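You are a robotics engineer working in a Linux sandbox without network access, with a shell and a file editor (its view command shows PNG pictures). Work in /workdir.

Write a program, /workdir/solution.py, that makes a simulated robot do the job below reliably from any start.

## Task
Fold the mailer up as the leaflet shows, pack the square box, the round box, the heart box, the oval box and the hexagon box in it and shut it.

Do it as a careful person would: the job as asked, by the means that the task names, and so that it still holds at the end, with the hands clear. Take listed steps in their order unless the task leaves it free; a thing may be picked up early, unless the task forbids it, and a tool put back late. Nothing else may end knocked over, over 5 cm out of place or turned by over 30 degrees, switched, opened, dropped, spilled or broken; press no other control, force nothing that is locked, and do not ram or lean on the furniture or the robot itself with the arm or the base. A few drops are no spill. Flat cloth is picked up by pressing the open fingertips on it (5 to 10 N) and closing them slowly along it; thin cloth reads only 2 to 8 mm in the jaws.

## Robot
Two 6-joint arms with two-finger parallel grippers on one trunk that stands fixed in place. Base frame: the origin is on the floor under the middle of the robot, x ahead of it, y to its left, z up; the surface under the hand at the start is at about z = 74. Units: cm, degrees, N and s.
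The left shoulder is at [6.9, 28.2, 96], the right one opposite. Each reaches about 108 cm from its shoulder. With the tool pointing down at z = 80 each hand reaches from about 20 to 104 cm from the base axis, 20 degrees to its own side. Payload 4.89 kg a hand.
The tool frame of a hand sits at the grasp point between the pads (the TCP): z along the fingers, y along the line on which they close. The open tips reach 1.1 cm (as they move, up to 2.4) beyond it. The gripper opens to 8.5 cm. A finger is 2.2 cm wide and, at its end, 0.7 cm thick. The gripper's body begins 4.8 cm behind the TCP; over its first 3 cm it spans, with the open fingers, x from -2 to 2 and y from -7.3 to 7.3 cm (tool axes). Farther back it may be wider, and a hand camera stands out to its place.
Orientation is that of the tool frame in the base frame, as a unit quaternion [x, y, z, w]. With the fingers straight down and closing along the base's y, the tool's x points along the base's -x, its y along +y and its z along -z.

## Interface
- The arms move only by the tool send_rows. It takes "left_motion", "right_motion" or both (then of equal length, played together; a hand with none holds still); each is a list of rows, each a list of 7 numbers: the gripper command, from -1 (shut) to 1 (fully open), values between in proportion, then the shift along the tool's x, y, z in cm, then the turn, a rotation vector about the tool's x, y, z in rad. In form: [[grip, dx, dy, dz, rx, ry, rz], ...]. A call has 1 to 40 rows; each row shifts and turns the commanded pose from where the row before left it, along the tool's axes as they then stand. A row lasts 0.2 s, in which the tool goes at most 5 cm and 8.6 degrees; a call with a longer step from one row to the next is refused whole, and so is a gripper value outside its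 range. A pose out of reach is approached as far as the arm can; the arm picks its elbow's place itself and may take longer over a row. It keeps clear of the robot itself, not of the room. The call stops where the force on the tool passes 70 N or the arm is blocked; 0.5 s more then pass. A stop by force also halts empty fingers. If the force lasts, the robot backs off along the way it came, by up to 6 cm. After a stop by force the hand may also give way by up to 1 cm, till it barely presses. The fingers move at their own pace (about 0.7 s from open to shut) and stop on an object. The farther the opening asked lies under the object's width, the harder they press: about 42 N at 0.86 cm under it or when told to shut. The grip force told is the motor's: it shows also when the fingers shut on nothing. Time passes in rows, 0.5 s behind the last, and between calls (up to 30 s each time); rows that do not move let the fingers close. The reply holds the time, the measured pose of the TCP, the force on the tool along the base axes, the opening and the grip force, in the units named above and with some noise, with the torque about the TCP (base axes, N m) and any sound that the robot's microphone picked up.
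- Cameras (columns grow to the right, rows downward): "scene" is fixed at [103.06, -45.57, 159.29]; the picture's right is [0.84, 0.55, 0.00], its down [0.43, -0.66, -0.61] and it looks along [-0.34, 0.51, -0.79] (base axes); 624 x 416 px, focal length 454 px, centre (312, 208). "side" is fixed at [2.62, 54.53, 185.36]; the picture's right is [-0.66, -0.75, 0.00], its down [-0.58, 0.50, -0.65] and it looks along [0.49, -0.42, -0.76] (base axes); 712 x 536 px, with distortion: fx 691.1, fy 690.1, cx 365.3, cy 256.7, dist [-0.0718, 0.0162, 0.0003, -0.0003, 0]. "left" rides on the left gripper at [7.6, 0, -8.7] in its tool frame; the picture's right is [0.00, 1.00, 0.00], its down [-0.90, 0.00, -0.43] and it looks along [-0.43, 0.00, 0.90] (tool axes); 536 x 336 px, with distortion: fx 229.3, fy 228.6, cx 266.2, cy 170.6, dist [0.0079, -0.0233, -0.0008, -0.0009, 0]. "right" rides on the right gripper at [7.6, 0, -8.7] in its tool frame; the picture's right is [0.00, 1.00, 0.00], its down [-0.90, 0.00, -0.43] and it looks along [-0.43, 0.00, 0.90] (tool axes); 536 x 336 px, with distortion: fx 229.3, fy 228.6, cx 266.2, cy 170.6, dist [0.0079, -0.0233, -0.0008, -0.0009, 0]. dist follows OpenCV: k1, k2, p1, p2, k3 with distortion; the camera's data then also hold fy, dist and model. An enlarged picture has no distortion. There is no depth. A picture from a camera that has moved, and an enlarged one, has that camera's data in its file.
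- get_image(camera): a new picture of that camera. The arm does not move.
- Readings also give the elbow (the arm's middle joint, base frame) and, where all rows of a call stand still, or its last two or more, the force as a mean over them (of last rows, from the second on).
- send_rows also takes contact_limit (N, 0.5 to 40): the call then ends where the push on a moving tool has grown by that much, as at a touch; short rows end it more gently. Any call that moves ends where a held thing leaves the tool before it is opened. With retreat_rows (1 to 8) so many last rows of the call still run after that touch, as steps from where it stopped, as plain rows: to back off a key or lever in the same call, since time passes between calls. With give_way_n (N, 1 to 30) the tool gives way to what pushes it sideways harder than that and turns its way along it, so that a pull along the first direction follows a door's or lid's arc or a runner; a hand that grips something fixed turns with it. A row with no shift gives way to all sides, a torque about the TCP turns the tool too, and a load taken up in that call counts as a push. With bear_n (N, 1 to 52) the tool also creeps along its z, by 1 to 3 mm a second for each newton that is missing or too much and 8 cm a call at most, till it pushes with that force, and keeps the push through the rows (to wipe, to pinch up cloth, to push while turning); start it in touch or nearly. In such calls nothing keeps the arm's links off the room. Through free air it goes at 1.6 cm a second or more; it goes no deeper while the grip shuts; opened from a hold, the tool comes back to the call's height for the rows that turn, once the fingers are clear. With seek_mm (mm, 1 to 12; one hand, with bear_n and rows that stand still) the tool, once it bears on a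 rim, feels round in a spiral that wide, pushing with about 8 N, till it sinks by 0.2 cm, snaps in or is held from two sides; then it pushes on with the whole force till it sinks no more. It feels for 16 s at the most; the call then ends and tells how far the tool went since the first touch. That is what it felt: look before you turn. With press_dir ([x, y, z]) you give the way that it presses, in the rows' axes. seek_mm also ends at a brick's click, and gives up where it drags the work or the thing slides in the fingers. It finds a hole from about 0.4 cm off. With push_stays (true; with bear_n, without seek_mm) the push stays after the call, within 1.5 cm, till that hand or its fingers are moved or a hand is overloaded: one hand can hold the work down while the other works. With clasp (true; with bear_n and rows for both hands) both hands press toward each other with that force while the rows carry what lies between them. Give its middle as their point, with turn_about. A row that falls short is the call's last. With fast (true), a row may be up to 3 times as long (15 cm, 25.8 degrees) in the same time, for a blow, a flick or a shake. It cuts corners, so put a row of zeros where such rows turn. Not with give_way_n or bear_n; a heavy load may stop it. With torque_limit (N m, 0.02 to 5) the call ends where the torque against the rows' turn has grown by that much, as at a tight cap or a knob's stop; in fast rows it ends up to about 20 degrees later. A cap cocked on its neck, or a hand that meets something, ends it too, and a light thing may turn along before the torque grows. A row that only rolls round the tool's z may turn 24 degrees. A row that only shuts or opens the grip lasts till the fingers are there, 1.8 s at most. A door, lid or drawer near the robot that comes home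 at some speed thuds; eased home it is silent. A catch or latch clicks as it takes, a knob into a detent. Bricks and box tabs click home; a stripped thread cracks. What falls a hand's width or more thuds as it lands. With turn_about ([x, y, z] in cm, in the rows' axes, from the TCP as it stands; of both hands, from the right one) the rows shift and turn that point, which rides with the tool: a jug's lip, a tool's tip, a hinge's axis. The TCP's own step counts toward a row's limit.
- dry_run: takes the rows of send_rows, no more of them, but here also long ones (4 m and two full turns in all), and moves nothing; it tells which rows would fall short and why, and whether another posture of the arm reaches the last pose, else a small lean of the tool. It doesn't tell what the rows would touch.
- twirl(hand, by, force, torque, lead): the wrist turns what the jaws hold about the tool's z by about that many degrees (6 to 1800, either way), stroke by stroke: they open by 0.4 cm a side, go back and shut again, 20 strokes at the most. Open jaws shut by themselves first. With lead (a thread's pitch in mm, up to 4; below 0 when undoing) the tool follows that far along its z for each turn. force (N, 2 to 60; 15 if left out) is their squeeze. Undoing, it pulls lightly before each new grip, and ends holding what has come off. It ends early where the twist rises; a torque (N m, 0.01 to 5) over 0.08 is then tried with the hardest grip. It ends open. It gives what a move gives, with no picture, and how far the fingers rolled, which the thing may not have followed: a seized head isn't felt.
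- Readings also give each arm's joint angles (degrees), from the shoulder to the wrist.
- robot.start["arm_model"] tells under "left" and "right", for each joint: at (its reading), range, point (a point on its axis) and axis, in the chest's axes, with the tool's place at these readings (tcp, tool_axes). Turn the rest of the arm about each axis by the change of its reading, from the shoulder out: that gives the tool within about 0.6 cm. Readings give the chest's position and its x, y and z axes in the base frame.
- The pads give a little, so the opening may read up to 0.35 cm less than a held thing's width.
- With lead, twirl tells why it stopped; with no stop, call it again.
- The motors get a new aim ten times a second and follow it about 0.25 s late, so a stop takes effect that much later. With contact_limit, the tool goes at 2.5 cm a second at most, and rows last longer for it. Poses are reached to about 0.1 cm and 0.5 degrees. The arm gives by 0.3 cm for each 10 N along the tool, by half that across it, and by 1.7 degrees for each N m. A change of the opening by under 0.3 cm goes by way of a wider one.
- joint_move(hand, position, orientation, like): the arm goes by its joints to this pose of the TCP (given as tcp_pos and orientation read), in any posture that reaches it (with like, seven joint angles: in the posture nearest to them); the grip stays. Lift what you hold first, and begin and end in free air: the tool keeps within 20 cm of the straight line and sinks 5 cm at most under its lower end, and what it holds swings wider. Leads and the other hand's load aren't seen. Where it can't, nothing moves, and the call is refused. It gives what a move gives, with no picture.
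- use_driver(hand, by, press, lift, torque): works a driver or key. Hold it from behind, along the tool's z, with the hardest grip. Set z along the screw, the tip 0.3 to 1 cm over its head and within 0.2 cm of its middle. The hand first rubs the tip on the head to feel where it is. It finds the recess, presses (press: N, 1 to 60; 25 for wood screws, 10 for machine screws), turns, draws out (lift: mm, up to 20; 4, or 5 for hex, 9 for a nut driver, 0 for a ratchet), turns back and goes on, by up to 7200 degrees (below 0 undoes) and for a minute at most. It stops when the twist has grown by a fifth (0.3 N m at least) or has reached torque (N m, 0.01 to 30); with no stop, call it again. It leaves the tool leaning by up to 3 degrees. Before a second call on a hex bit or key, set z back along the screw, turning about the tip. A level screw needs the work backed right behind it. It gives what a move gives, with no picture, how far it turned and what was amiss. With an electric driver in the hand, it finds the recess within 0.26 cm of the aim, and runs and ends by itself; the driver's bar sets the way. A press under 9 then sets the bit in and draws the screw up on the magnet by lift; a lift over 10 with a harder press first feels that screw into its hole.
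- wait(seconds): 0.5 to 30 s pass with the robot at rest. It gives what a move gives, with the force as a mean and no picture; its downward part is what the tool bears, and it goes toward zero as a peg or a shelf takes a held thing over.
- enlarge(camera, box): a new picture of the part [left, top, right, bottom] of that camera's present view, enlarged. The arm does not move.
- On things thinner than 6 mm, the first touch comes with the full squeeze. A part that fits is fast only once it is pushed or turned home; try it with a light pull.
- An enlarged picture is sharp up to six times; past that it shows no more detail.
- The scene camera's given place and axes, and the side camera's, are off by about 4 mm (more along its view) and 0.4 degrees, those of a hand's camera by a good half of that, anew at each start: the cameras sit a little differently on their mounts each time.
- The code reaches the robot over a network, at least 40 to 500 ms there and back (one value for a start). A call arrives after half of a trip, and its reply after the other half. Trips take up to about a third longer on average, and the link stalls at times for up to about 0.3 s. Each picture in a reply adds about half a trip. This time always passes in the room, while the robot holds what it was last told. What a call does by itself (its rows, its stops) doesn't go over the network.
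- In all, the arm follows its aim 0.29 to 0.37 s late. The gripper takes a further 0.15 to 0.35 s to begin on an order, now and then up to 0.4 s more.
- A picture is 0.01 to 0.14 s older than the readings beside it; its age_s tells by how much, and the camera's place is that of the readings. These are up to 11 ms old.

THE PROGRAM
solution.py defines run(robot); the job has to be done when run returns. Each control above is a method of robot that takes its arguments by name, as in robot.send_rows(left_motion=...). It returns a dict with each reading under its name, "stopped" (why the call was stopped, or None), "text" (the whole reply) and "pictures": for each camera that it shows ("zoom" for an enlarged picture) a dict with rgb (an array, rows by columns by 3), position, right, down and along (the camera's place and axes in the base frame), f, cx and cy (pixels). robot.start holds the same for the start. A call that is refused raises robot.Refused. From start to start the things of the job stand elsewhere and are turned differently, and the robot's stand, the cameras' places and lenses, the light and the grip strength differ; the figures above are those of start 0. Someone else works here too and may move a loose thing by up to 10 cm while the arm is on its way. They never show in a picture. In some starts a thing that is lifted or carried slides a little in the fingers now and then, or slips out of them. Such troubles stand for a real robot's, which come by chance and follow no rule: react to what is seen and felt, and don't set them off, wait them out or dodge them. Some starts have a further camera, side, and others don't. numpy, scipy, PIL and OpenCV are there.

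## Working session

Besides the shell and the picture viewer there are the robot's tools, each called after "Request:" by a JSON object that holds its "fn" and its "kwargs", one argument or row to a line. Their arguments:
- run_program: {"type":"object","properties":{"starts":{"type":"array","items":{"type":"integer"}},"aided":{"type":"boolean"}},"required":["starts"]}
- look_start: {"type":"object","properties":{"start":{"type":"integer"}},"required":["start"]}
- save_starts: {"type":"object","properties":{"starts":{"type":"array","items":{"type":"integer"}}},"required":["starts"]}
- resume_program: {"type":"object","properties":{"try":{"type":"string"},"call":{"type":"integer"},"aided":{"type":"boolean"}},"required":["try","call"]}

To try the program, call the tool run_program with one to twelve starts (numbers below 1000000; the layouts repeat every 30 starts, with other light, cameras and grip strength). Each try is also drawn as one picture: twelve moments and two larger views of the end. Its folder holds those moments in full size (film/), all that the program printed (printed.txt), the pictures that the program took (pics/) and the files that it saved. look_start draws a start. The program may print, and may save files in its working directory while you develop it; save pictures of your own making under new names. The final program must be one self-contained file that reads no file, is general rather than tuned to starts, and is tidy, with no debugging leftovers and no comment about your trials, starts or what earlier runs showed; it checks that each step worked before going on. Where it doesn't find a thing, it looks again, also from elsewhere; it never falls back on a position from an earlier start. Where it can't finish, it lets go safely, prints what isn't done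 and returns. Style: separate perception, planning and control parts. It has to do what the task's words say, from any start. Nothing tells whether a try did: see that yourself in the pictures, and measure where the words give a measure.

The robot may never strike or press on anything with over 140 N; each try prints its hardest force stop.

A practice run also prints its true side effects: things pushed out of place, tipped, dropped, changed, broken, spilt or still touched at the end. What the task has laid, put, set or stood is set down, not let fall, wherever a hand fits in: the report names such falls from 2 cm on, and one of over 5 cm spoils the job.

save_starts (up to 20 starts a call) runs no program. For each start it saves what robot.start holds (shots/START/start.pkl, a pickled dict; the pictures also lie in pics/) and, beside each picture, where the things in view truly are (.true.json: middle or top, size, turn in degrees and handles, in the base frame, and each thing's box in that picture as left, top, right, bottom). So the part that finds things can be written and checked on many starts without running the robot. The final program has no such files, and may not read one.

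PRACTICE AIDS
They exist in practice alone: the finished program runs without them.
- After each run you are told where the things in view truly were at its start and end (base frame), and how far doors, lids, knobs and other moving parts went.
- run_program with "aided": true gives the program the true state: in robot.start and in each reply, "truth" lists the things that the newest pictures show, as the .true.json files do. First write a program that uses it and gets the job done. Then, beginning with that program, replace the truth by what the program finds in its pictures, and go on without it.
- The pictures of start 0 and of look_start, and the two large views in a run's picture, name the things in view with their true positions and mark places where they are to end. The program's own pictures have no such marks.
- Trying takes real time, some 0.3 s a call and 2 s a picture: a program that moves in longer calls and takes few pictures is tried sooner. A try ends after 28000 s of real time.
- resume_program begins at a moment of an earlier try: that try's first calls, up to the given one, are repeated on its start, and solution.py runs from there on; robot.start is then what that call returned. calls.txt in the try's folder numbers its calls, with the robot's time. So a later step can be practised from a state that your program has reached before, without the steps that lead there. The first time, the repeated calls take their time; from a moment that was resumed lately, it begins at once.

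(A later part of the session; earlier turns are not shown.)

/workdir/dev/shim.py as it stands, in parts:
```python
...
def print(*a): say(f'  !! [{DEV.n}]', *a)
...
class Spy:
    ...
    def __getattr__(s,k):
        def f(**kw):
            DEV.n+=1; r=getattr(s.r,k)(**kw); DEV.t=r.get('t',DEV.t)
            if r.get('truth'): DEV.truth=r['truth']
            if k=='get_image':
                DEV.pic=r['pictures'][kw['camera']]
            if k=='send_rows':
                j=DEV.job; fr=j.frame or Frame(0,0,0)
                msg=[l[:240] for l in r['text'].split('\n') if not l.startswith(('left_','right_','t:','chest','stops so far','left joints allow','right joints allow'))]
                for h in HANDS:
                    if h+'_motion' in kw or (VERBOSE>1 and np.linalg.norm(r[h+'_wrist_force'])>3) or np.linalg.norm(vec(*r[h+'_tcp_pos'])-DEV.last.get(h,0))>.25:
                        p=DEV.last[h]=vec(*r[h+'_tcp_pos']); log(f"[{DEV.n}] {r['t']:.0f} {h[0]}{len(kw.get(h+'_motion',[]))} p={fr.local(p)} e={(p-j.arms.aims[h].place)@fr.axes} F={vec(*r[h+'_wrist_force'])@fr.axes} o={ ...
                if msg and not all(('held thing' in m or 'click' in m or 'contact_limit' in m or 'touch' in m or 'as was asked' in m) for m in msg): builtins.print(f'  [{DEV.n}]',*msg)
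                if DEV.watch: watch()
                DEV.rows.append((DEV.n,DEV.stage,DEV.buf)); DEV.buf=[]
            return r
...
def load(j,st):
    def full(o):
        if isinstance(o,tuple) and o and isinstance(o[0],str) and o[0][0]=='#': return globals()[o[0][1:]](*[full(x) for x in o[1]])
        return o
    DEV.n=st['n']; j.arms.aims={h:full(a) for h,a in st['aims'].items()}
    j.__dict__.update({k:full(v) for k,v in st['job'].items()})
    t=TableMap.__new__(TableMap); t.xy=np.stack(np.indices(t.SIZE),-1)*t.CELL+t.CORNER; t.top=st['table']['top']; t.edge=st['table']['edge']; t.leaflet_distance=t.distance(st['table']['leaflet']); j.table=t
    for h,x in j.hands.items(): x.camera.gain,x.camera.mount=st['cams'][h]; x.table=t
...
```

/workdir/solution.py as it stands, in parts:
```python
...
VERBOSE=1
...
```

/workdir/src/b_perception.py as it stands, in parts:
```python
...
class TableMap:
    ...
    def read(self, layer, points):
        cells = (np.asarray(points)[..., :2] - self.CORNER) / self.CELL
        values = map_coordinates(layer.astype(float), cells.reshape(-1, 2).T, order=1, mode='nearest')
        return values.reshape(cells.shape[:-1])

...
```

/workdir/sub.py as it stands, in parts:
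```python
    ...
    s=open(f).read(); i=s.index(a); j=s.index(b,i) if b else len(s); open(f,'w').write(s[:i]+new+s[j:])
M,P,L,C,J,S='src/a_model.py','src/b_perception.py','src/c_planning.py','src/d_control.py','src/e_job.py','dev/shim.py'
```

```bash
cd /workdir && sed -n 255,284p runs/075_start27/log.txt | cut -c1-330; ls runs/075_start27; grep -l "can't take\|short by" runs/0[67]*/log.txt runs/0[67]*/printed.txt 2>/dev/null; grep -h "can't take\|short by" runs/0[4-7]*/log.txt | cut -c1-420 | tail -20
```

```text
[214] 601 r3 p=[5.81 3.79 2.86] e=[0.34 0.23 1.74] F=[-4.14  3.05 37.5 ] o=0.0/22
[215] 602 r3 p=[5.81 3.78 2.85] e=[0.43 0.16 1.8 ] F=[ 0.57  2.31 35.4 ] o=0.0/23
   FIT [216] q=0.80 [68.22 -8.72 -0.98] d=[-0.02 -0.   -0.28] {} | bw=0 fw=89 iw=86 lbe=83 rbe=79 rfe=90 rlw=96 rs=90 wt=93 dM=[0.08 0.02] -0.0
   BOX 216 oval box 0.85 [67.28 27.34 17.26] [-0.02 -0.06] 176 0
[217] 611 l25 p=[-8.27 18.9  10.79] e=[ 0.11 -0.04 -0.22] F=[-0.71  0.49 -0.3 ] o=2.49/0
[218] 612 l1 p=[-8.19 17.54  7.35] e=[ 0.19 -0.   -0.16] F=[ 0.11 -0.4   0.9 ] o=2.49/0
[219] 615 l9 p=[-8.32 16.01  3.09] e=[ 0.06  0.17 -0.32] F=[-0.3   0.19 -0.7 ] o=2.49/0
[220] 617 l1 p=[-8.41 16.1   3.04] e=[-0.03  0.25 -0.37] F=[-2.33  1.86  0.4 ] o=0.41/30
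[221] 626 l40 p=[-8.42  6.27  9.85] e=[-0.04  0.09  0.01] F=[-6.32  6.99  5.6 ] o=0.44/29
[221] 626 r0 p=[5.89 3.5  2.84] e=[ 0.5  -0.15  1.79] F=[ 3.2  -6.05 34.7 ] o=0.0/23
[222] 634 l36 p=[-8.39  6.23  9.85] e=[-0.01  0.05  0.01] F=[-5.7  5.6  5.3] o=0.44/30
[223] 637 l8 p=[-8.34  9.37  8.86] e=[ 0.03 -0.09 -0.05] F=[-4.83  1.82  4.9 ] o=0.44/29
[224] 639 l1 p=[-8.35  9.44  8.83] e=[ 0.03 -0.02 -0.08] F=[-0.09 -0.7   0.  ] o=2.47/0
[225] 641 l3 p=[-8.36  9.44  8.84] e=[ 0.02 -0.02 -0.07] F=[ 0.7  -0.19 -0.2 ] o=2.47/0
[226] 644 r10 p=[ -0.27 -11.72  21.64] e=[-0.27  0.28  0.25] F=[-0.39 -0.71 -0.4 ] o=8.51/0
[227] 647 l5 p=[-13.7    9.51  22.91] e=[0.66 0.07 0.07] F=[-0.51  0.39  0.3 ] o=2.47/0
[228] 651 l14 p=[-13.03  18.13  28.52] e=[0.97 0.13 0.13] F=[-0.29 -0.31  0.1 ] o=0.0/27
[229] 655 l15 p=[ 0.85 20.67 21.05] e=[ 0.85 -0.33 -0.34] F=[-0.3  -0.01  0.3 ] o=8.54/0
[229] 655 r15 p=[-0.11 -4.75 21.49] e=[-0.11  0.25  0.1 ] F=[-0.08 -1.1   0.8 ] o=8.51/0
   FIT [230, 231] q=0.85 [68.27 -9.01  0.67] d=[ 0.05 -0.29  1.64] {} | fw=89 iw=89 l=0 lf=75 lfe=90 llw=94 rfe=90 rlw=96 wt=90 dM=[-0.07  0.01] -0.7
   FIT [230, 231] q=0.84 [68.27 -9.01  0.61] d=[-0.    0.01 -0.05] {'back wall': 48, 'lid': -5} | fw=89 iw=89 l=0 lf=75 lfe=90 llw=94 rfe=90 rlw=96 wt=90 dM=[-0.07  0.01] -0.6
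[232] 661 r6 p=[-0.03 -6.03  8.72] e=[-0.03  0.21  0.13] F=[-0.01 -0.5   0.  ] o=0.0/24
[233] 663 r2 p=[-0.04 -6.06  7.88] e=[-0.04  0.18  0.07] F=[ 0.19 -0.7  -1.2 ] o=0.0/24
[234] 665 r5 p=[-0.04 -6.05  6.71] e=[-0.04  0.19  0.46] F=[-1.91 -0.58  9.8 ] o=0.0/23
[235] 666 r3 p=[-0.04 -6.01  6.69] e=[-0.    0.24  0.99] F=[-1.6  -0.28 20.  ] o=0.0/23
[236] 668 r3 p=[-0.04 -5.98  6.65] e=[0.03 0.28 1.19] F=[-3.   -0.17 23.2 ] o=0.0/23
[237] 670 r3 p=[-0.05 -5.98  6.63] e=[0.08 0.28 1.32] F=[-0.41 -0.7  25.8 ] o=0.0/23
5 raise the back wall: call 237 t=670 fw=91 iw=86 l=0 lf=75 lfe=90 ls=90 rfe=91 rs=90 wt=93 dM=[-0.07  0.01] -0.6
==== 6 shut the lid (call 237)
[238] 672 r7 p=[-0.11 -8.29  7.74] e=[-0.11  0.08  0.03] F=[-0.1  0.4 -0.1] o=0.0/24
calls.txt
ck_0.pkl
ck_1.pkl
ck_2.pkl
ck_3.pkl
ck_4.pkl
ck_5.pkl
ck_6.pkl
dev.pkl
film
film.png
log.txt
pics
printed.txt
solution.py
runs/061_start13/log.txt
runs/062_start11/log.txt
runs/073_start27/log.txt
runs/061_start13/printed.txt
runs/062_start11/printed.txt
runs/073_start27/printed.txt
[198] 520 l10 p=[12.38 17.26 11.28] e=[-1.42  0.17  3.81] F=[-0.26 -0.25 -0.5 ] o=0.01 left hand out of reach, approached as far as the arm can: row 9 (row 9: joint 3 at its end (1 is at the shoulder); short by 1.4 cm and 1.0 degrees)
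[382] 1005 r14 p=[-9.02 -2.21 12.45] e=[ 0.28 -2.21  4.06] F=[0.2 0.8 0.3] o=1.83/0 right hand out of reach, approached as far as the arm can: row 13 (row 13: the arm would meet the other arm; short by 2.6 cm and 6.0 degrees)
[384] 1020 r14 p=[-9.18 -2.05 12.18] e=[ 0.12 -2.05  3.79] F=[-0.1  0.3 -0.4] o=1.94/0 right hand out of reach, approached as far as the arm can: row 13 (row 13: the arm would meet the other arm; short by 2.2 cm and 6.0 degrees)
[367] 824 r14 p=[-9.7  -1.9  12.34] e=[-0.4  -1.9   3.95] F=[-0.8 -0.4  0.4] o=1.87/0 right hand out of reach, approached as far as the arm can: row 13 (row 13: the arm would meet the other arm; short by 2.1 cm and 5.0 degrees)
[333] 770 r14 p=[-9.05 -2.33 12.5 ] e=[ 0.25 -2.33  4.11] F=[0.2 0.5 0.2] o=1.86/0 right hand out of reach, approached as far as the arm can: row 13 (row 13: the arm would meet the other arm; short by 2.7 cm and 7.0 degrees)
[465] 1202 r17 p=[  7.95 -13.21  10.89] e=[-0.2  -0.7   2.12] F=[ 0.   0.4 -0.7] o=6.71/0 right hand out of reach, approached as far as the arm can: row 14 (row 14: joint 3 at its end (1 is at the shoulder); short by 0.3 cm and 3.0 degrees)
[481] 1244 r17 p=[  8.15 -13.14  11.04] e=[-0.02 -0.65  2.29] F=[0.6 0.9 0.3] o=6.74/0 right hand out of reach, approached as far as the arm can: row 14 (row 14: joint 3 at its end (1 is at the shoulder); short by 0.4 cm and 6.0 degrees)
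[497] 1288 r17 p=[  8.01 -13.08  11.06] e=[-0.16 -0.58  2.28] F=[ 0.   0.2 -0.2] o=6.72/0 right hand out of reach, approached as far as the arm can: row 14 (row 14: joint 3 at its end (1 is at the shoulder); short by 0.4 cm and 4.0 degrees)
[501] 1294 r13 p=[  7.83 -13.19  12.98] e=[ 19.14  20.02 -13.02] F=[0.6 0.6 0.9] o=6.72/0 right hand out of reach, approached as far as the arm can: row 1 (row 1: joint 3 at its end (1 is at the shoulder); short by 3.0 cm and 0.0 degrees)
[337] 802 l21 p=[12.71 56.04 10.78] e=[-0.53 -0.1   2.14] F=[-0.61  0.49  0.1 ] o=6.61/0 left hand out of reach, approached as far as the arm can: row 17 (row 17: joint 3 at its end (1 is at the shoulder); short by 0.3 cm and 4.0 degrees)
[296] 707 l19 p=[ 5.83 21.06  8.79] e=[-0.17 -0.94 -0.2 ] F=[-0.8  -0.05  0.3 ] o=4.29/24 left hand out of reach, approached as far as the arm can: row 17 (row 17: joint 3 at its end (1 is at the shoulder); short by 0.7 cm and 0.0 degrees)
[299] 711 l22 p=[ 5.76 20.87 11.04] e=[ 15.24  54.68 -14.96] F=[-0.26 -0.72  0.8 ] o=5.81/0 left hand out of reach, approached as far as the arm can: row 1 (row 1: joint 3 at its end (1 is at the shoulder); short by 1.2 cm and 0.0 degrees)
[593] 1356 r21 p=[ 5.8  20.88  9.  ] e=[-0.2  -0.82 -0.  ] F=[ 0.2  0.8 -0.2] o=4.24/19 right hand out of reach, approached as far as the arm can: row 19 (row 19: joint 3 at its end (1 is at the shoulder); short by 0.6 cm and 1.0 degrees)
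[596] 1360 r22 p=[ 5.65 20.88 11.2 ] e=[ 18.    54.41 -14.8 ] F=[-0.1 -0.3  0.4] o=5.75/0 right hand out of reach, approached as far as the arm can: row 1 (row 1: joint 3 at its end (1 is at the shoulder); short by 1.2 cm and 0.0 degrees)
[224] 634 l1 p=[-8.44  9.37  8.66] e=[-0.06 -0.08 -0.25] F=[ 0.6 -0.2  0.2] o=2.47/0 left hand out of reach, approached as far as the arm can: row 1 (row 1: the arm can't take that pose from this posture; short by 0.0 cm and 3.0 degrees)
```

```bash
cd /workdir && cat src/c_planning.py
```

```text
# =============================================================================
# Planning
# =============================================================================

HANDS = ('left', 'right')
SIDE = {'left': 1, 'right': -1}
SHUT, OPEN = 0., 8.5
TIP = 2.39          # how far the shut fingertips reach beyond the TCP
FINGER = 1.1        # half the width of a finger
HOVER = 7           # from this far off, a box is looked at before it is grasped
SQUEEZE = 0.6       # the jaws are told this much less than a box's width; a full grip may crush it

# What is left out of a pose stays as it was.
Pose = namedtuple('Pose', 'place axes opening', defaults=(None, None, None))
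# A hold is a way to take a box.  Before it lets go, the tool leans back by `swing` and turns by one of `spins`.
Hold = namedtuple('Hold', 'point width closing lean cost swing spins', defaults=(0, (0,)))
Grasp = namedtuple('Grasp', 'hand pose hold span rotation foot')
Posture = namedtuple('Posture', 'stretch bearing roll wrist')

# Place of each box in the mailer, and the direction in which the jaws hold it there.
CELLS = {
    'square box': (5.35, -2.4, Y), 'oval box': (-0.1, -2.7, Y), 'round box': (-5.6, -2.4, Y),
    'heart box': (1.2, 3.0, X), 'hexagon box': (-4.9, 2.9, X),
}
FREE_CELL = (5.6, 3.8)


def tip_length(opening):
    """The fingers swing on links, so their tips draw back as they open."""
    return TIP + 5.715 * (np.sqrt(1 - (opening / 11.43 - 0.105) ** 2) - cosd(6))


def heading(direction):
    return np.degrees(np.arctan2(direction[1], direction[0]))


def tool_axes(camera, lean=0, toward=None):
    """Axes of a tool that points down with its camera on one side and its wrist leaning over."""
    x = unit([*camera[:2], 0])
    tilt = turn(np.cross(Z, x if toward is None else [*toward[:2], 0]), lean)
    return tilt @ np.c_[x, np.cross(-Z, x), -Z]


def raised(pose, height):
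    return pose._replace(place=pose.place + height * Z)


def backed(pose, distance):
    return pose._replace(place=pose.place - distance * pose.axes[:, 2])


class Tool:
    """One way of holding the fingers in a frame, and the point of them that does the work.

    That point is the middle of the tips' lowest edge; with `lead`, of the edge that faces that way.
    """

    def __init__(self, frame, camera, lean=0, toward=None, lead=None):
        self.frame = frame
        self.local_axes = tool_axes(camera, lean, toward)
        x, _, z = (frame.axes @ self.local_axes).T
        self.axes = np.c_[x, np.cross(z, x), z]
        self.contact = np.r_[-np.sign(self.axes[2, :2].round(2)) * (FINGER, 0.75), TIP]
        if lead is not None:
            self.contact[0] = FINGER * np.sign(self.direction(lead)[0])

    def direction(self, local):
        """A direction of the frame in the tool's axes."""
        return self.frame.axes @ local @ self.axes

    def at(self, point, opening=None, contact=None):
        contact = self.contact if contact is None else contact
        return Pose(self.frame.world(point) - self.axes @ contact, self.axes, opening)

    def point(self, pose):
        return self.frame.local(pose.place + pose.axes @ self.contact)


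def arm_base(hand):
    return vec(6, 42 * SIDE[hand], 96)


def posture(hand, pose):
    """How far the arm is stretched at this pose, where it points and how far its last joint is rolled."""
    x, _, z = pose.axes.T
    flange = pose.place - 24.2 * z - arm_base(hand)
    bearing = heading(flange) + SIDE[hand] * np.degrees(np.arcsin(13.4 / np.hypot(*flange[:2])))
    ahead, across = vec(cosd(bearing), sind(bearing), 0), vec(-sind(bearing), cosd(bearing), 0)
    link = unit(np.cross(z, across))
    wrist = flange - 10 * link
    roll = np.degrees(np.arctan2(np.cross(link, x) @ z, -link @ x))
    return Posture(np.hypot(wrist @ ahead, wrist[2]), bearing, roll, wrist + arm_base(hand))


def reachable(hand, pose, stretch=80.4):
    arm = posture(hand, pose)
    return arm.stretch < stretch and abs(arm.roll) < 168


def within_reach(hand, pose):
    """The pose, drawn toward the arm's base as far as need be."""
    inward = unit((arm_base(hand) - pose.place) * (1, 1, 0))
    while posture(hand, pose).stretch > 79:
        pose = pose._replace(place=pose.place + inward)
    return pose


def route(hand, start, goal, height, table):
    """Poses that lead up to a height, across and down, clear of the leaflet and the wrist's stop."""
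    def lifted(pose):
        return raised(pose, max(0, TABLE + height - (pose.place + TIP * pose.axes[:, 2])[2]))

    first, last = lifted(start), lifted(goal)
    middle = (first.place + last.place) / 2
    if table is not None:
        room = table.read(table.leaflet_distance, np.linspace(first.place, last.place, 20))
        if room.min() < min(room[0] - 0.5, room[-1] - 0.5, 10):
            near, far = sorted((first.place, last.place), key=lambda place: place[0])
            middle[:2] = near[0], far[1]
    swing = Rotation.from_matrix(first.axes.T @ last.axes)
    halfway = Rotation.from_rotvec(swing.as_rotvec() / 2).as_matrix()
    rolled = [arm.bearing + arm.roll for arm in (posture(hand, first), posture(hand, last))]
    if abs(rolled[1] - rolled[0]) > 150:
        halfway = halfway @ turn(Z, wrap(heading(-(first.axes @ halfway)[:, 0]) - np.mean(rolled)))
    return [first, Pose(middle, first.axes @ halfway, goal.opening), last, goal]


class Obstacles:
    """What stands on the table, as footprints with heights."""

    def __init__(self, table, frame, angles, boxes):
        self.table = table
        walls = table.paint([panel for panel in panel_polygons(frame, angles) if panel[:, 2].max() > TABLE + 1])
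        others = table.paint([Frame(*box).world(solid(BOXES[name].outline)) for name, box in boxes.items()])
        self.layers = [(table.distance(walls), WALL + CARD), (table.distance(others), 3 + CARD),
                       (table.leaflet_distance, 30)]

    def clearance(self, hand, pose, closed=None):
        """Smallest gap between these things and the gripper, taken as a set of balls, as it closes so far."""
        half, tip = pose.opening / 2, tip_length(pose.opening)
        fingers = [(x, s * (y + 0.4), tip - back, 0.45) for x, s, y, back in product(
            (-0.7, 0.7), (-1, 1), np.linspace(half, closed / 2, 4) if closed else [half], (0.4, 2))]
        balls = np.array([
            *fingers, *[(0, s * (half / 2 + 2.2), -3, 1.2) for s in (-1, 1)],
            *[(0, s * 5.2, -6.4, 2.1) for s in (-1, 1)],
            (8, 0, -9.7, 2.4), (-4, 0, -10, 2.2), (0, 0, -14, 4.4), (0, 0, -24, 4.6)])
        points = np.r_[balls[:, :3] @ pose.axes.T + pose.place, [posture(hand, pose).wrist]]
        radii, heights = np.r_[balls[:, 3], 5.5], points[:, 2] - TABLE
        gaps = [np.hypot(self.table.read(distance, points), np.maximum(heights - top, 0)) - radii
                for distance, top in self.layers]
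        return min(np.min(gaps), (heights - radii)[len(fingers):].min())

    def room(self, points):
        return np.min([self.table.read(distance, points) for distance, _ in self.layers], axis=0)


def standing_holds(name, box, leans, skews=(0,)):
    shape = BOXES[name]
    return [Hold(Frame(*box).world([*grip.point, shape.height - 0.9]), grip.width,
                 box[2] + grip.angle + flip + skew, lean, abs(lean) / 10 + abs(skew) / 8)
            for grip, flip, lean, skew in product(shape.grips, (0, 180), leans, skews)]


def righting_holds(name, body):
    """Holds that turn a box toward standing, and as a second choice those that only get it out."""
    top = body.axes[:, 2]
    tilt = np.degrees(np.arccos(top[2]))
    if 15 < tilt < 165:
        ways = [(heading(top) - 90, min(tilt - 15, 80), 0), (heading(top) - 90, 0, 10), (heading(top), 0, 10)]
    else:
        closings = [heading(body.axes @ turn(Z, grip.angle) @ X) for grip in BOXES[name].grips]
        ways = [(closing, 80 * (tilt > 90), 0) for closing in closings] + [(closing, 0, 10) for closing in closings]
    holds = []
    for (closing, swing, cost), sense, extra in product(ways, (1, -1), (0, -10, 10)):
        across = turn(Z, closing) @ X
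        extent = (box_corners(name, body) - body.middle) @ across
        point = body.middle + (extent.max() + extent.min()) / 2 * across + 0.4 * top * (1 if tilt < 135 else -1)
        holds.append(Hold(point, np.ptp(extent), closing + 90 * (1 - sense), sense * (swing / 2 + extra),
                          cost + abs(extra) / 10, sense * swing, (0, 90, -90, 180) if swing else (90, -90, 0)))
    return holds


def make_grasp(hand, name, body, hold):
    """`foot` is the point that comes to rest on the table under the box's middle, after the rotation."""
    camera = turn(Z, hold.closing) @ Y
    axes, corners = tool_axes(camera, hold.lean), box_corners(name, body) - body.middle
    rotation = tool_axes(camera, hold.lean - hold.swing) @ axes.T
    pads = vec(*hold.point[:2], max(hold.point[2], TABLE + 1.7 + 0.5 * abs(sind(hold.lean))))
    span = np.ptp(corners @ axes[:, 1])
    pose = Pose(pads - axes[:, 2] * (tip_length(hold.width) - 1), axes, span)
    return Grasp(hand, pose, hold, span, rotation, body.middle + (corners @ rotation[2]).min() * rotation[2])


def carried(grasp, place, spin):
    """The pose at which the held box rests at a place, spun by an angle."""
    rotation = turn(Z, spin) @ grasp.rotation
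    return Pose(place + rotation @ (grasp.pose.place - grasp.foot), rotation @ grasp.pose.axes, grasp.hold.width + 0.7)


def ranked_grasps(name, body, holds, obstacles):
    """The grasps that the arms can make, the best first."""
    found = []
    for hand, hold in product(HANDS, holds):
        grasp = make_grasp(hand, name, body, hold)
        if not (reachable(hand, grasp.pose, 81.2) and reachable(hand, backed(grasp.pose, HOVER), 82)):
            continue
        arm = posture(hand, grasp.pose)
        for margin in (2.2, 1.0):
            pose = grasp.pose._replace(opening=grasp.span + margin)
            gap = obstacles.clearance(hand, pose, hold.width - SQUEEZE)
            if gap > -0.2:
                found.append((hold.cost + abs(arm.roll) / 150 - margin - 4 * min(gap, 0.8) + arm.stretch / 20
                              + 2 * max(arm.stretch - 79.5, 0), grasp._replace(pose=pose)))
            if gap > 0.8:
                break
    return [grasp for _, grasp in sorted(found, key=lambda item: item[0])]


def cell_pose(grasp, name, frame, obstacles):
    """The pose that puts the held box in its cell, if there is one."""
    x, y, closing = CELLS[name]
    poses = [carried(grasp, frame.world([x, y, CARD]), heading(frame.axes @ closing) + flip - grasp.hold.closing)
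             for flip in (0, 180)]
    poses = [pose for pose in poses
             if reachable(grasp.hand, pose) and obstacles.clearance(grasp.hand, pose) > -0.5]
    return min(poses, key=lambda pose: abs(posture(grasp.hand, pose).roll), default=None)


def parking_pose(grasp, table, keep_clear, boxes, obstacles):
    """The pose that sets the held box down on a free spot close by, well within the arm's reach."""
    base = arm_base(grasp.hand)[:2]
    reach = np.linalg.norm(table.xy - base, axis=-1)
    free = (table.distance(~table.top) > 3) & (table.distance(keep_clear) > 7.5) & (reach < 84)
    free &= table.leaflet_distance > 10
    for box in boxes.values():
        free &= np.linalg.norm(table.xy - box[:2], axis=-1) > 9
    spots = table.xy[::3, ::3][free[::3, ::3]]
    spots = sorted(spots, key=lambda spot: np.linalg.norm(spot - grasp.foot[:2]))
    for spot, spin in product(spots, grasp.hold.spins):
        pose = carried(grasp, vec(*spot, TABLE), spin + heading(spot - base) - heading(grasp.foot[:2] - base))
        if reachable(grasp.hand, pose) and obstacles.clearance(grasp.hand, pose) > 0.4:
            return pose
    return None


def way_out(frame, place, obstacles):
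    """A spot at which to hold the mailer down, and a shift in line with it that frees a box at this place."""
    spots = [vec(x, -6.8, WALL + CARD / 2) if place[1] > 0 else vec(x, 17, CARD) for x in (-6, -3, 0, 3, 6)]
    ways = [(spot, length * unit((spot - place) * (1, 1, 0))) for spot, length in product(spots, (3.5, -3.5))]
    return max(ways, key=lambda way: obstacles.room(frame.world(place + np.outer((0.3, 0.6, 1), way[1]))).sum())


def poses_around(hand, place, obstacles):
    """Poses from which a hand's camera sees what lies under a place, from up to four sides."""
    for camera in _arc(0, 1, 45, 315, 4):
        for distance in (4, 9, 14):
            pose = within_reach(hand, Pose(place + (*distance * camera, 0), tool_axes(camera), OPEN))
            if reachable(hand, pose) and obstacles.clearance(hand, pose) > 2:
                yield pose
                break


def work_place(table, frame):
    """Where both arms reach all round the mailer; its near side juts out over the table's edge."""
    return frame.at((min(table.edge + 9.5, 75), 8.5 if frame.mirrored else -8.5, 0))


def cage(frame, diagonal, z=0., gap=0.):
    """Poses of the front and the lid hand with a fingertip in each of two opposite corners of the blank."""
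    poses = []
    for across, along, (x, y) in ((diagonal, -1, (8.82, -12.2)), (-diagonal, 1, (LID_X, 23.7))):
        tool = Tool(frame, -X, 6 * (across > 0), lead=-across * X)
        poses.append(tool.at((across * (x + gap), y + along * (0.75 + gap), z), SHUT))
    return poses


def swept_area(table, start, goal):
    """What the mailer and the fingers in its corners pass over on the way."""
    hull = solid([(-12, -15), (12, -15), (11.5, 26), (-11.5, 26)])
    frames = [start.at(pose) for pose in np.linspace(start.pose, goal.pose, 12)]
    return table.paint([polygon for frame in frames for polygon in [frame.world(hull), *panel_polygons(frame)]])
```

```bash
cd /workdir && grep -n "resync" src_bak*/e_job.py; sed -n 215,230p runs/075_start27/calls.txt | cut -c1-300; sed -n '/^\[217\]/,/^\[236\]/p' runs/073_start27/log.txt | cut -c1-260; python3 - <<'E'
import pickle,numpy as np
np.set_printoptions(precision=2,suppress=True,linewidth=200)
d=pickle.load(open('runs/075_start27/dev.pkl','rb')); print(type(d), d.keys() if hasattr(d,'keys') else len(d))
E
ls shots | head -3; python3 - <<'E'
import pickle
s=pickle.load(open('/workdir/shots/0/start.pkl','rb'))
print(s['arm_model']['left'])
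E
```

```text
src_bak1/e_job.py:543:        self.arms.resync(hand.name)
src_bak1/e_job.py:630:            self.arms.resync(hand.name)
src_bak2/e_job.py:626:        self.arms.resync(hand.name)
src_bak2/e_job.py:713:            self.arms.resync(hand.name)
src_bak3/e_job.py:635:        self.arms.resync(hand.name)
src_bak3/e_job.py:724:            self.arms.resync(hand.name)
215 602.5 s send_rows
216 602.9 s get_image
217 611.1 s send_rows
218 612.4 s send_rows
219 615.2 s send_rows
220 616.9 s send_rows
221 625.9 s send_rows
222 634.1 s send_rows
223 636.7 s send_rows
224 639.2 s send_rows
225 640.8 s send_rows
226 643.9 s send_rows
227 646.8 s send_rows
228 650.6 s send_rows
229 654.6 s send_rows
230 655.0 s get_image
[217] 606 l25 p=[-8.37 18.94 10.47] e=[ 0.01 -0.   -0.54] F=[-0.3 -0.5 -0.8] o=2.48/0
[218] 607 l1 p=[-8.39 17.56  6.91] e=[-0.01  0.02 -0.6 ] F=[-0.7  0.5 -0.2] o=2.48/0
[219] 610 l9 p=[-8.41 15.86  2.92] e=[-0.03  0.02 -0.49] F=[-0.3 -0.2  1.2] o=2.48/0
[220] 611 l1 p=[-8.41 15.95  2.87] e=[-0.03  0.11 -0.54] F=[-0.1 -0.4  1.2] o=0.37/28
[221] 620 l40 p=[-8.47  6.35  9.74] e=[-0.09  0.17 -0.1 ] F=[-4.84  7.48 10.7 ] o=0.43/28
[221] 620 r0 p=[5.81 3.1  2.81] e=[ 0.43 -0.36  1.49] F=[ 1.32 -3.89 36.1 ] o=0.0/23
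[222] 629 l36 p=[-8.44  6.3   9.74] e=[-0.06  0.12 -0.1 ] F=[-4.53  6.38 11.6 ] o=0.4/29
[223] 631 l8 p=[-8.46  9.37  8.57] e=[-0.08 -0.08 -0.34] F=[-4.4   0.88  5.8 ] o=0.4/29
[224] 634 l1 p=[-8.44  9.37  8.66] e=[-0.06 -0.08 -0.25] F=[ 0.6 -0.2  0.2] o=2.47/0 left hand out of reach, approached as far as the arm can: row 1 (row 1: the arm can't take that pose from this posture; short by 0.0 cm and 3.0 degrees)
[225] 636 l3 p=[-8.44  9.37  8.66] e=[-0.06 -0.08 -0.25] F=[ 0.3  0.5 -0.1] o=2.47/0
[226] 639 r10 p=[ -0.14 -12.3   21.44] e=[-0.14 -0.3   0.05] F=[-0.3  0.3  0.4] o=8.52/0
[227] 641 l5 p=[-14.49   9.32  22.32] e=[-0.05 -0.05 -0.34] F=[-0.1  0.4  0.4] o=2.47/0
[228] 646 l14 p=[-14.03  17.86  28.27] e=[-0.03 -0.14 -0.12] F=[-0.2  0.1 -0.1] o=0.0/27
[229] 650 l15 p=[ 0.08 20.92 21.21] e=[ 0.08 -0.08 -0.18] F=[ 0.  -0.5 -0.2] o=8.51/0
[229] 650 r15 p=[ 0.02 -5.22 21.14] e=[ 0.02 -0.22 -0.25] F=[-0.5  0.1  0.3] o=8.52/0
   FIT [230, 231] q=0.88 [68.71 -9.65  1.7 ] d=[ 0.01 -0.5   1.97] {} | fw=89 iw=87 l=0 lf=82 lfe=90 llw=93 rfe=90 rlw=100 wt=92 dM=[-0.01  0.05] -0.7
   FIT [230, 231] q=0.93 [68.7  -9.66  1.19] d=[-0.01 -0.   -0.51] {'back wall': 44, 'lid': -2} | fw=89 iw=87 l=0 lf=82 lfe=90 llw=93 rfe=90 rlw=100 wt=92 dM=[-0.    0.06] -0.2
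[232] 655 r6 p=[-0.23 -6.45  8.25] e=[-0.23 -0.21 -0.34] F=[-0.49  0.71  0.8 ] o=0.01/26
[233] 657 r2 p=[-0.22 -6.47  7.58] e=[-0.22 -0.23 -0.23] F=[ 0.4  -0.21 -0.3 ] o=0.01/26
[234] 659 r5 p=[-0.12 -6.35  6.74] e=[-0.12 -0.11  0.49] F=[-4.04 -1.72 15.8 ] o=0.01/23
[235] 660 r3 p=[-0.11 -6.34  6.73] e=[-0.03 -0.07  0.85] F=[-5.41 -0.49 23.2 ] o=0.01/23
[236] 662 r3 p=[-0.12 -6.3   6.72] e=[ 0.07 -0.02  0.98] F=[-2.53 -1.25 23.6 ] o=0.01/23
<class 'dict'> dict_keys(['rows', 'looks'])
0
1
10
{'at': [-3.93, 7.77, 0.0, 100.83, 108.61, 89.98, -3.91], 'range': [[-170.0, 170.0], [-95.0, 112.0], [0.0, 0.0], [2.0, 164.0], [-66.0, 273.0], [-170.0, 170.0], [-175.0, 175.0]], 'point': [[6.0, 42.0, 0.0], [6.95, 28.23, 0.0], [6.95, 28.23, 0.0], [11.78, 41.69, 42.11], [48.85, 44.24, 29.61], [49.71, 31.57, 29.61], [59.69, 32.25, 19.61]], 'axis': [[0.0, 0.0, -1.0], [-0.0685, 0.9977, 0.0], [0.0, 0.0, 0.0], [-0.0685, 0.9977, 0.0], [0.0685, -0.9977, 0.0], [0.9977, 0.0685, 0.0002], [-0.0003, 0.0003, 1.0]], 'slides': [False, False, False, False, False, False, False], 'tcp': [59.7, 32.25, 5.41], 'tool_axes': [[-1.0, -0.0002, -0.0003], [-0.0002, 1.0, -0.0003], [0.0003, -0.0003, -1.0]]}
```

```bash
cd /workdir && cat sub.py && cat mk.py && python3 - <<'E'
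s=open('dev/shim.py').read()
old="""o={r[h+'_opening']}/{r[h+'_gripper_force']:.0f}",*msg)"""
new="""o={r[h+'_opening']}/{r[h+'_gripper_force']:.0f} a={Rotation.from_matrix(Rotation.from_quat(r[h+'_orientation']).as_matrix()@j.arms.aims[h].axes.T).as_rotvec(degrees=True).round(1)}",*([r[h+'_moment'],r[h+'_joint angles']] if VERBOSE>0 else []),*msg)"""
assert old in s
open('dev/shim.py','w').write(s.replace(old,new))
E
sed -n 90,140p dev/shim.py; cat dev/nopack.py; python3 mk.py v=1 exp=dev/nopack.py
```

```text
def sub(f,a,b,n=1):
    s=open(f).read(); assert s.count(a)>=1,(f,a); open(f,'w').write(s.replace(a,b,n))
def between(f,a,b,new):
    s=open(f).read(); i=s.index(a); j=s.index(b,i) if b else len(s); open(f,'w').write(s[:i]+new+s[j:])
M,P,L,C,J,S='src/a_model.py','src/b_perception.py','src/c_planning.py','src/d_control.py','src/e_job.py','dev/shim.py'
"""mk.py [final] | [until=N] [from=RUN:STEP] [tries=N] [v=1]"""
import sys,base64,pickle,glob,zlib
o=dict(a.split('=') for a in sys.argv[1:] if '=' in a)
src=''.join(open(f).read() for f in sorted(glob.glob('src/[a-z]_*.py')))
if 'final' not in sys.argv:
    st='';fr=0
    if 'from' in o:
        r,fr=o['from'].split(':'); d=glob.glob(f'runs/{r}*')[0]; b=open(f'{d}/ck_{fr}.pkl','rb').read(); st=base64.b64encode(zlib.compress(b)).decode()
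        print('resume',d[5:],'call',pickle.loads(b)['n'])
    src+=open('dev/shim.py').read()+f"\nSTATE={st!r}\nFROM={fr}\nUNTIL={o.get('until',-1)}\nTRIES={o.get('tries',0)}\nVERBOSE={o.get('v',0)}\n"
if 'exp' in o: src+=open(o['exp']).read()
compile(src,'s','exec'); open('solution.py','w').write(src)
def load(j,st):
    def full(o):
        if isinstance(o,tuple) and o and isinstance(o[0],str) and o[0][0]=='#': return globals()[o[0][1:]](*[full(x) for x in o[1]])
        return o
    DEV.n=st['n']; j.arms.aims={h:full(a) for h,a in st['aims'].items()}
    j.__dict__.update({k:full(v) for k,v in st['job'].items()})
    t=TableMap.__new__(TableMap); t.xy=np.stack(np.indices(t.SIZE),-1)*t.CELL+t.CORNER; t.top=st['table']['top']; t.edge=st['table']['edge']; t.leaflet_distance=t.distance(st['table']['leaflet']); j.table=t
    for h,x in j.hands.items(): x.camera.gain,x.camera.mount=st['cams'][h]; x.table=t
def run(robot):
    DEV.log=open('log.txt','w'); spy=Spy(robot); job=DEV.job=Job(spy); steps=list(job.steps()); i0=0; t0=time.process_time()
    DEV.cams=robot.start.get('pictures') or {}
    if 'scene' not in DEV.cams and 'EXP' in globals(): DEV.cams=dict.fromkeys(HANDS)|robot.get_image(camera='scene')['pictures']; DEV.n+=1
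    if STATE: load(job,pickle.loads(zlib.decompress(base64.b64decode(STATE)))); i0=FROM
    try:
        for i,step in list(enumerate(steps))[i0:]:
            title=step.title
            save(i); DEV.stage=title; log(f'==== {i} {title} (call {DEV.n})')
            job.persist(step,**({'tries':TRIES} if TRIES else {}))
            if VERBOSE or i==len(steps)-1: say(f'{i} {title}: call {DEV.n} t={DEV.t:.0f}',tstate(DEV.truth or []))
            if i==UNTIL: save(i+1); break
        else: job.withdraw()
    except Exception as e:
        say('FAILED in',DEV.stage,'call',DEV.n,repr(e) if isinstance(e,Failure) else traceback.format_exc()[-900:])
    finally:
        pickle.dump(dict(rows=DEV.rows,looks=DEV.looks),open('dev.pkl','wb')); say('cpu',round(time.process_time()-t0),'t',DEV.t)
_steps=Job.steps
Job.steps=lambda s:[x for x in _steps(s) if not x.title.startswith('pack')]
```

Request:
{"fn": "run_program", "kwargs": {
  "starts": [27,57,28],
  "aided": true
}}

```text
start 27: the program ran to its end; ended at 795 s after 269 calls; force stops 0; side effects: none; picture: runs/076_start27/film.png
truly, at the start (base frame, cm): mailer middle [81.1, -6.4, 74.1], turned 0.0 degrees; square box middle [73.6, -33.3, 75.5], turned 23.0 degrees; mailer inside top [81.1, -6.2, 74.3], turned 0.0 degrees; round box middle [92.9, 29.2, 75.5], turned -178.0 degrees; heart box middle [85.3, -40.7, 75.3], turned 73.0 degrees; oval box middle [67.3, 27.4, 75.4], turned -159.0 degrees; hexagon box middle [91.7, -29.5, 75.5], turned -127.0 degrees; mailer left front ear middle [70.0, -15.8, 74.1], turned to -0.0 degrees (shut 90.0, open 0.0); mailer left side middle [69.9, -6.4, 74.1], turned to 0.0 degrees (shut 90.0, open 0.0); mailer left lid wing middle [70.8, 11.8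, 74.1], turned to 0.0 degrees (shut 90.0, open 0.0); mailer inner wall middle [81.2, -20.3, 74.1], turned to 0.0 degrees (shut 90.0, open 0.0); mailer wall top middle [81.2, -18.0, 74.1], turned to -0.0 degrees (shut 90.0, open 0.0); mailer front wall middle [81.2, -15.6, 74.1], turned to -0.0 degrees (shut 90.0, open 0.0); mailer left back ear middle [69.9, 2.7, 74.1], turned to 0.0 degrees (shut 90.0, open 0.0); mailer lid flap middle [81.0, 19.8, 74.1], turned to 0.0 degrees (shut 90.0, open 0.0); mailer lid middle [81.1, 11.5, 74.1], turned to 0.0 degrees (shut 90.0, open 0.0)
truly, at the end (base frame, cm): mailer middle [68.6, -9.3, 74.1], turned 0.0 degrees; square box middle [73.6, -33.3, 75.5], turned 23.0 degrees; mailer inside top [68.6, -9.1, 74.3], turned 0.0 degrees; round box middle [92.9, 29.2, 75.5], turned -178.0 degrees; heart box middle [85.3, -40.7, 75.3], turned 73.0 degrees; oval box middle [73.0, 34.3, 75.4], turned -165.0 degrees; hexagon box middle [91.7, -29.5, 75.5], turned -127.0 degrees; mailer wall top middle [68.5, -16.1, 78.2], turned to 92.7 degrees (shut 90.0, open 0.0); mailer left front ear middle [61.9, -16.1, 76.2], turned to 89.5 degrees (shut 90.0, open 0.0); mailer front wall middle [68.5, -16.5, 76.2], turned to 89.3 degrees (shut 90.0, open 0.0); mailer inner wall middle [68.5, -15.7, 76.2], turned to 86.3 degrees (shut 90.0, open 0.0); mailer lid flap middle [68.6, -15.3, 76.4], turned to 85.6 degrees (shut 90.0, open 0.0); mailer right front ear middle [75.1, -16.1, 76.2], turned to 89.5 degrees (shut 90.0, open 0.0); mailer lid middle [68.6, -8.6, 78.2], turned to 93.8 degrees (shut 90.0, open 0.0); mailer left side middle [59.4, -9.2, 76.2], turned to 89.5 degrees (shut 90.0, open 0.0); mailer left lid wing middle [60.0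, -8.8, 76.6], turned to 94.0 degrees (shut 90.0, open 0.0)
truly, parts that move: mailer left front ear turns from 90 (shut) to 0 (open) degrees: -0 at the start, -54.1 to 141.4 on the way, 89.5 at the end; mailer left side turns from 90 (shut) to 0 (open) degrees: 0 at the start, -1.9 to 153 on the way, 89.5 at the end; mailer left lid wing turns from 90 (shut) to 0 (open) degrees: 0 at the start, -0.3 to 165.4 on the way, 94 at the end; mailer inner wall turns from 90 (shut) to 0 (open) degrees: 0 at the start, -0.3 to 109 on the way, 86.3 at the end; mailer wall top turns from 90 (shut) to 0 (open) degrees: -0 at the start, -0 to 96.8 on the way, 92.7 at the end; mailer front wall turns from 90 (shut) to 0 (open) degrees: -0 at the start, -0 to 90.8 on the way, 89.3 at the end; mailer left back ear turns from 90 (shut) to 0 (open) degrees: 0 at the start, -54.1 to 141.3 on the way, 85 at the end; mailer lid flap turns from 90 (shut) to 0 (open) degrees: 0 at the start, -0.1 to 133.2 on the way, 85.6 at the end
0 find the things: call 24 t=58 fw=0 iw=0 l=0 lf=0 lfe=0 llw=0 ls=0 wt=0 dM=[-0.01 -0.05] -0.1
1 raise the sides: call 70 t=187 fw=0 iw=0 l=0 lf=0 lfe=-28 ls=91 rfe=-14 rs=87 wt=0 dM=[ 0.04 -0.02] 0.5
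2 fold the ears in: call 104 t=297 fw=0 iw=0 l=0 lf=0 lfe=81 ls=87 rfe=80 rs=83 wt=0 dM=[0. 0.] 0.5
3 fold the front wall over: call 163 t=450 fw=89 iw=85 l=0 lf=0 lfe=90 ls=90 rfe=90 rs=90 wt=94 dM=[-0.02 -0.04] 0.0
4 fold the wings and the flap: call 213 t=586 fw=89 iw=85 l=0 lf=77 lfe=90 ls=90 rfe=90 rlw=97 wt=94 dM=[-0.03 -0.02] -0.5
5 raise the back wall: call 240 t=669 fw=91 iw=86 l=0 lf=77 lfe=91 ls=90 rfe=91 rs=90 wt=92 dM=[0.02 0.1 ] -0.8
6 shut the lid: call 268 t=786 fw=89 iw=86 l=94 lf=86 lfe=90 llw=94 rfe=90 rlw=96 wt=93 dM=[-0.09 -0.03] 0.1
cpu 41 t 794.8

start 57: the program ran to its end; ended at 832 s after 334 calls; force stops 0; side effects: none; picture: runs/076_start57/film.png
truly, at the start (base frame, cm): mailer middle [81.1, -6.4, 74.1], turned 0.0 degrees; square box middle [73.6, -33.3, 75.5], turned 23.0 degrees; mailer inside top [81.1, -6.2, 74.3], turned 0.0 degrees; round box middle [92.9, 29.2, 75.5], turned -178.0 degrees; heart box middle [85.3, -40.7, 75.3], turned 73.0 degrees; oval box middle [67.3, 27.4, 75.4], turned -159.0 degrees; hexagon box middle [91.7, -29.5, 75.5], turned -127.0 degrees; mailer inner wall middle [81.2, -20.3, 74.1], turned to 0.0 degrees (shut 90.0, open 0.0); mailer left front ear middle [70.0, -15.8, 74.1], turned to -0.0 degrees (shut 90.0, open 0.0); mailer wall top middle [81.2, -18.0, 74.1], turned to -0.0 degrees (shut 90.0, open 0.0); mailer left lid wing middle [70.8, 11.8, 74.1], turned to 0.0 degrees (shut 90.0, open 0.0); mailer front wall middle [81.2, -15.6, 74.1], turned to -0.0 degrees (shut 90.0, open 0.0); mailer left back ear middle [69.9, 2.7, 74.1], turned to 0.0 degrees (shut 90.0, open 0.0); mailer left side middle [69.9, -6.4, 74.1], turned to 0.0 degrees (shut 90.0, open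 0.0); mailer right front ear middle [92.4, -15.7, 74.1], turned to -0.0 degrees (shut 90.0, open 0.0); mailer lid middle [81.1, 11.5, 74.1], turned to 0.0 degrees (shut 90.0, open 0.0)
truly, at the end (base frame, cm): mailer middle [68.7, -8.4, 74.1], turned 0.0 degrees; square box middle [73.6, -33.3, 75.5], turned 23.0 degrees; mailer inside top [68.7, -8.3, 74.3], turned 0.0 degrees; round box middle [92.9, 29.2, 75.5], turned -178.0 degrees; heart box middle [85.3, -40.7, 75.3], turned 73.0 degrees; oval box middle [67.3, 27.4, 75.4], turned -159.0 degrees; hexagon box middle [91.7, -29.5, 75.5], turned -127.0 degrees; mailer wall top middle [68.7, -15.3, 78.3], turned to 86.7 degrees (shut 90.0, open 0.0); mailer left front ear middle [62.1, -15.3, 76.2], turned to 89.5 degrees (shut 90.0, open 0.0); mailer front wall middle [68.7, -15.6, 76.2], turned to 89.3 degrees (shut 90.0, open 0.0); mailer inner wall middle [68.7, -14.9, 76.3], turned to 92.3 degrees (shut 90.0, open 0.0); mailer lid flap middle [68.7, -14.5, 76.0], turned to 86.9 degrees (shut 90.0, open 0.0); mailer right front ear middle [75.3, -15.3, 76.2], turned to 89.5 degrees (shut 90.0, open 0.0); mailer lid middle [68.7, -7.9, 77.9], turned to 93.2 degrees (shut 90.0, open 0.0); mailer left side middle [59.6, -8.5, 76.2], turned to 89.4 degrees (shut 90.0, open 0.0); mailer left lid wing middle [60.1, -8.1, 76.4], turned to 93.5 degrees (shut 90.0, open 0.0)
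truly, parts that move: mailer inner wall turns from 90 (shut) to 0 (open) degrees: 0 at the start, -0.1 to 129.1 on the way, 92.3 at the end; mailer left front ear turns from 90 (shut) to 0 (open) degrees: -0 at the start, -39.3 to 143.8 on the way, 89.5 at the end; mailer wall top turns from 90 (shut) to 0 (open) degrees: -0 at the start, -0 to 95.5 on the way, 86.7 at the end; mailer left lid wing turns from 90 (shut) to 0 (open) degrees: 0 at the start, -0.4 to 163.3 on the way, 93.5 at the end; mailer front wall turns from 90 (shut) to 0 (open) degrees: -0 at the start, -0.1 to 91.9 on the way, 89.3 at the end; mailer left back ear turns from 90 (shut) to 0 (open) degrees: 0 at the start, -39.2 to 138.1 on the way, 84.2 at the end; mailer left side turns from 90 (shut) to 0 (open) degrees: 0 at the start, -0.1 to 149.1 on the way, 89.4 at the end; mailer right front ear turns from 90 (shut) to 0 (open) degrees: -0 at the start, -28 to 137.4 on the way, 89.5 at the end
0 find the things: call 24 t=48 fw=0 iw=0 l=0 lf=0 lfe=0 llw=0 ls=0 wt=0 dM=[-0.05 -0.14] -0.4
1 raise the sides: call 69 t=159 fw=0 iw=0 l=0 lf=0 lfe=-18 ls=88 rfe=-13 rs=87 wt=0 dM=[-0.04 -0.07] 0.0
2 fold the ears in: call 102 t=253 fw=0 iw=0 l=0 lf=0 lfe=82 ls=86 rfe=78 rs=84 wt=0 dM=[-0.02 -0.15] 0.0
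  !! [151] fold the front wall over: the front wall is not rolled over
  !! [183] fold the front wall over: the front wall is not rolled over
3 fold the front wall over: call 227 t=522 fw=89 iw=86 l=0 lbe=79 lf=0 lfe=90 llw=0 ls=90 wt=94 dM=[ 0.07 -0.07] 0.2
4 fold the wings and the flap: call 275 t=639 fw=89 iw=86 l=0 lf=73 lfe=90 llw=97 rfe=90 rlw=97 wt=93 dM=[-0.06 -0.06] -0.4
5 raise the back wall: call 304 t=715 fw=90 iw=93 l=-1 lf=73 lfe=90 ls=89 rfe=90 rs=89 wt=88 dM=[-0.1  -0.02] -0.0
6 shut the lid: call 332 t=823 fw=89 iw=92 l=93 lf=87 lfe=90 rfe=90 rlw=97 rs=89 wt=87 dM=[-0.32 -0.05] -0.6
FAILED in shut the lid call 334 Hitch('the left hand fell short of its aim')
cpu 50 t 831.6

start 28: the program ran to its end; ended at 805 s after 278 calls; force stops 0; side effects: none; picture: runs/076_start28/film.png
truly, at the start (base frame, cm): mailer middle [76.3, -9.1, 74.1], turned -3.0 degrees; square box middle [94.3, -28.0, 75.5], turned 176.0 degrees; mailer inside top [76.3, -9.0, 74.3], turned -3.0 degrees; round box middle [74.5, 26.4, 75.5], turned -62.0 degrees; heart box middle [66.6, -35.6, 75.3], turned -25.0 degrees; oval box middle [85.4, 27.7, 75.4], turned -170.0 degrees; hexagon box middle [75.6, -40.0, 75.5], turned -43.0 degrees; mailer left lid wing middle [67.0, 9.6, 74.1], turned to 0.0 degrees (shut 90.0, open 0.0); mailer inner wall middle [75.5, -23.1, 74.1], turned to 0.0 degrees (shut 90.0, open 0.0); mailer wall top middle [75.6, -20.7, 74.1], turned to -0.0 degrees (shut 90.0, open 0.0); mailer front wall middle [75.8, -18.3, 74.1], turned to -0.0 degrees (shut 90.0, open 0.0); mailer left back ear middle [65.6, 0.6, 74.1], turned to 0.0 degrees (shut 90.0, open 0.0); mailer left front ear middle [64.6, -17.9, 74.1], turned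 to -0.0 degrees (shut 90.0, open 0.0); mailer lid flap middle [77.7, 17.0, 74.1], turned to 0.0 degrees (shut 90.0, open 0.0); mailer lid middle [77.2, 8.8, 74.1], turned to 0.0 degrees (shut 90.0, open 0.0); mailer right front ear middle [86.9, -19.1, 74.1], turned to -0.0 degrees (shut 90.0, open 0.0)
truly, at the end (base frame, cm): mailer middle [68.2, -8.7, 74.1], turned 0.0 degrees; square box middle [94.3, -28.0, 75.5], turned 176.0 degrees; mailer inside top [68.2, -8.5, 74.3], turned 0.0 degrees; round box middle [74.5, 26.4, 75.5], turned -62.0 degrees; heart box middle [66.6, -35.6, 75.3], turned -25.0 degrees; oval box middle [85.4, 27.7, 75.4], turned -170.0 degrees; hexagon box middle [75.6, -40.0, 75.5], turned -43.0 degrees; mailer wall top middle [68.2, -15.6, 78.3], turned to 89.5 degrees (shut 90.0, open 0.0); mailer left front ear middle [61.6, -15.5, 76.2], turned to 89.5 degrees (shut 90.0, open 0.0); mailer front wall middle [68.2, -15.9, 76.2], turned to 89.3 degrees (shut 90.0, open 0.0); mailer inner wall middle [68.2, -15.2, 76.2], turned to 89.6 degrees (shut 90.0, open 0.0); mailer lid flap middle [68.2, -14.8, 76.0], turned to 87.1 degrees (shut 90.0, open 0.0); mailer right front ear middle [74.8, -15.6, 76.2], turned to 89.5 degrees (shut 90.0, open 0.0); mailer lid middle [68.2, -8.2, 77.9], turned to 93.0 degrees (shut 90.0, open 0.0); mailer left side middle [59.0, -8.7, 76.2], turned to 89.4 degrees (shut 90.0, open 0.0); mailer left lid wing middle [59.7, -8.3, 76.4], turned to 95.5 degrees (shut 90.0, open 0.0)
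truly, parts that move: mailer left lid wing turns from 90 (shut) to 0 (open) degrees: 0 at the start, 0 to 163.2 on the way, 95.5 at the end; mailer inner wall turns from 90 (shut) to 0 (open) degrees: 0 at the start, -0.2 to 124.5 on the way, 89.6 at the end; mailer wall top turns from 90 (shut) to 0 (open) degrees: -0 at the start, -0 to 95.3 on the way, 89.5 at the end; mailer front wall turns from 90 (shut) to 0 (open) degrees: -0 at the start, -0.1 to 90.8 on the way, 89.3 at the end; mailer left back ear turns from 90 (shut) to 0 (open) degrees: 0 at the start, -33.8 to 140.4 on the way, 84.3 at the end; mailer left front ear turns from 90 (shut) to 0 (open) degrees: -0 at the start, -33.9 to 140.7 on the way, 89.5 at the end; mailer lid flap turns from 90 (shut) to 0 (open) degrees: 0 at the start, -0.1 to 131.7 on the way, 87.1 at the end; mailer lid turns from 90 (shut) to 0 (open) degrees: 0 at the start, -23.4 to 93 on the way, 93 at the end
0 find the things: call 24 t=57 fw=0 iw=0 l=0 lf=0 lfe=0 llw=0 ls=0 rfe=0 wt=0 dM=[0.08 0.03] 0.1
1 raise the sides: call 68 t=181 fw=0 iw=0 l=0 lf=0 lfe=-16 ls=88 rfe=-17 rs=88 wt=0 dM=[0.03 0.01] 0.2
2 fold the ears in: call 101 t=287 fw=0 iw=0 l=0 lf=0 lfe=81 ls=84 rfe=78 rs=83 wt=0 dM=[ 0.05 -0.  ] 0.2
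3 fold the front wall over: call 164 t=446 fw=89 iw=85 l=0 lf=0 lfe=90 ls=90 rfe=90 rs=90 wt=95 dM=[ 0.06 -0.02] 0.4
4 fold the wings and the flap: call 211 t=575 fw=89 iw=86 l=0 lf=76 lfe=90 llw=98 rfe=90 rlw=99 wt=93 dM=[-0.  0.] 0.2
5 raise the back wall: call 249 t=680 fw=91 iw=89 lf=76 lfe=91 ls=89 rbe=84 rfe=91 rs=89 wt=90 dM=[-0.04  0.  ] -0.3
6 shut the lid: call 277 t=796 fw=89 iw=90 l=93 lf=87 lfe=90 llw=96 rfe=90 rlw=98 wt=90 dM=[-0.19  0.05] -0.3
cpu 43 t 805.2
```

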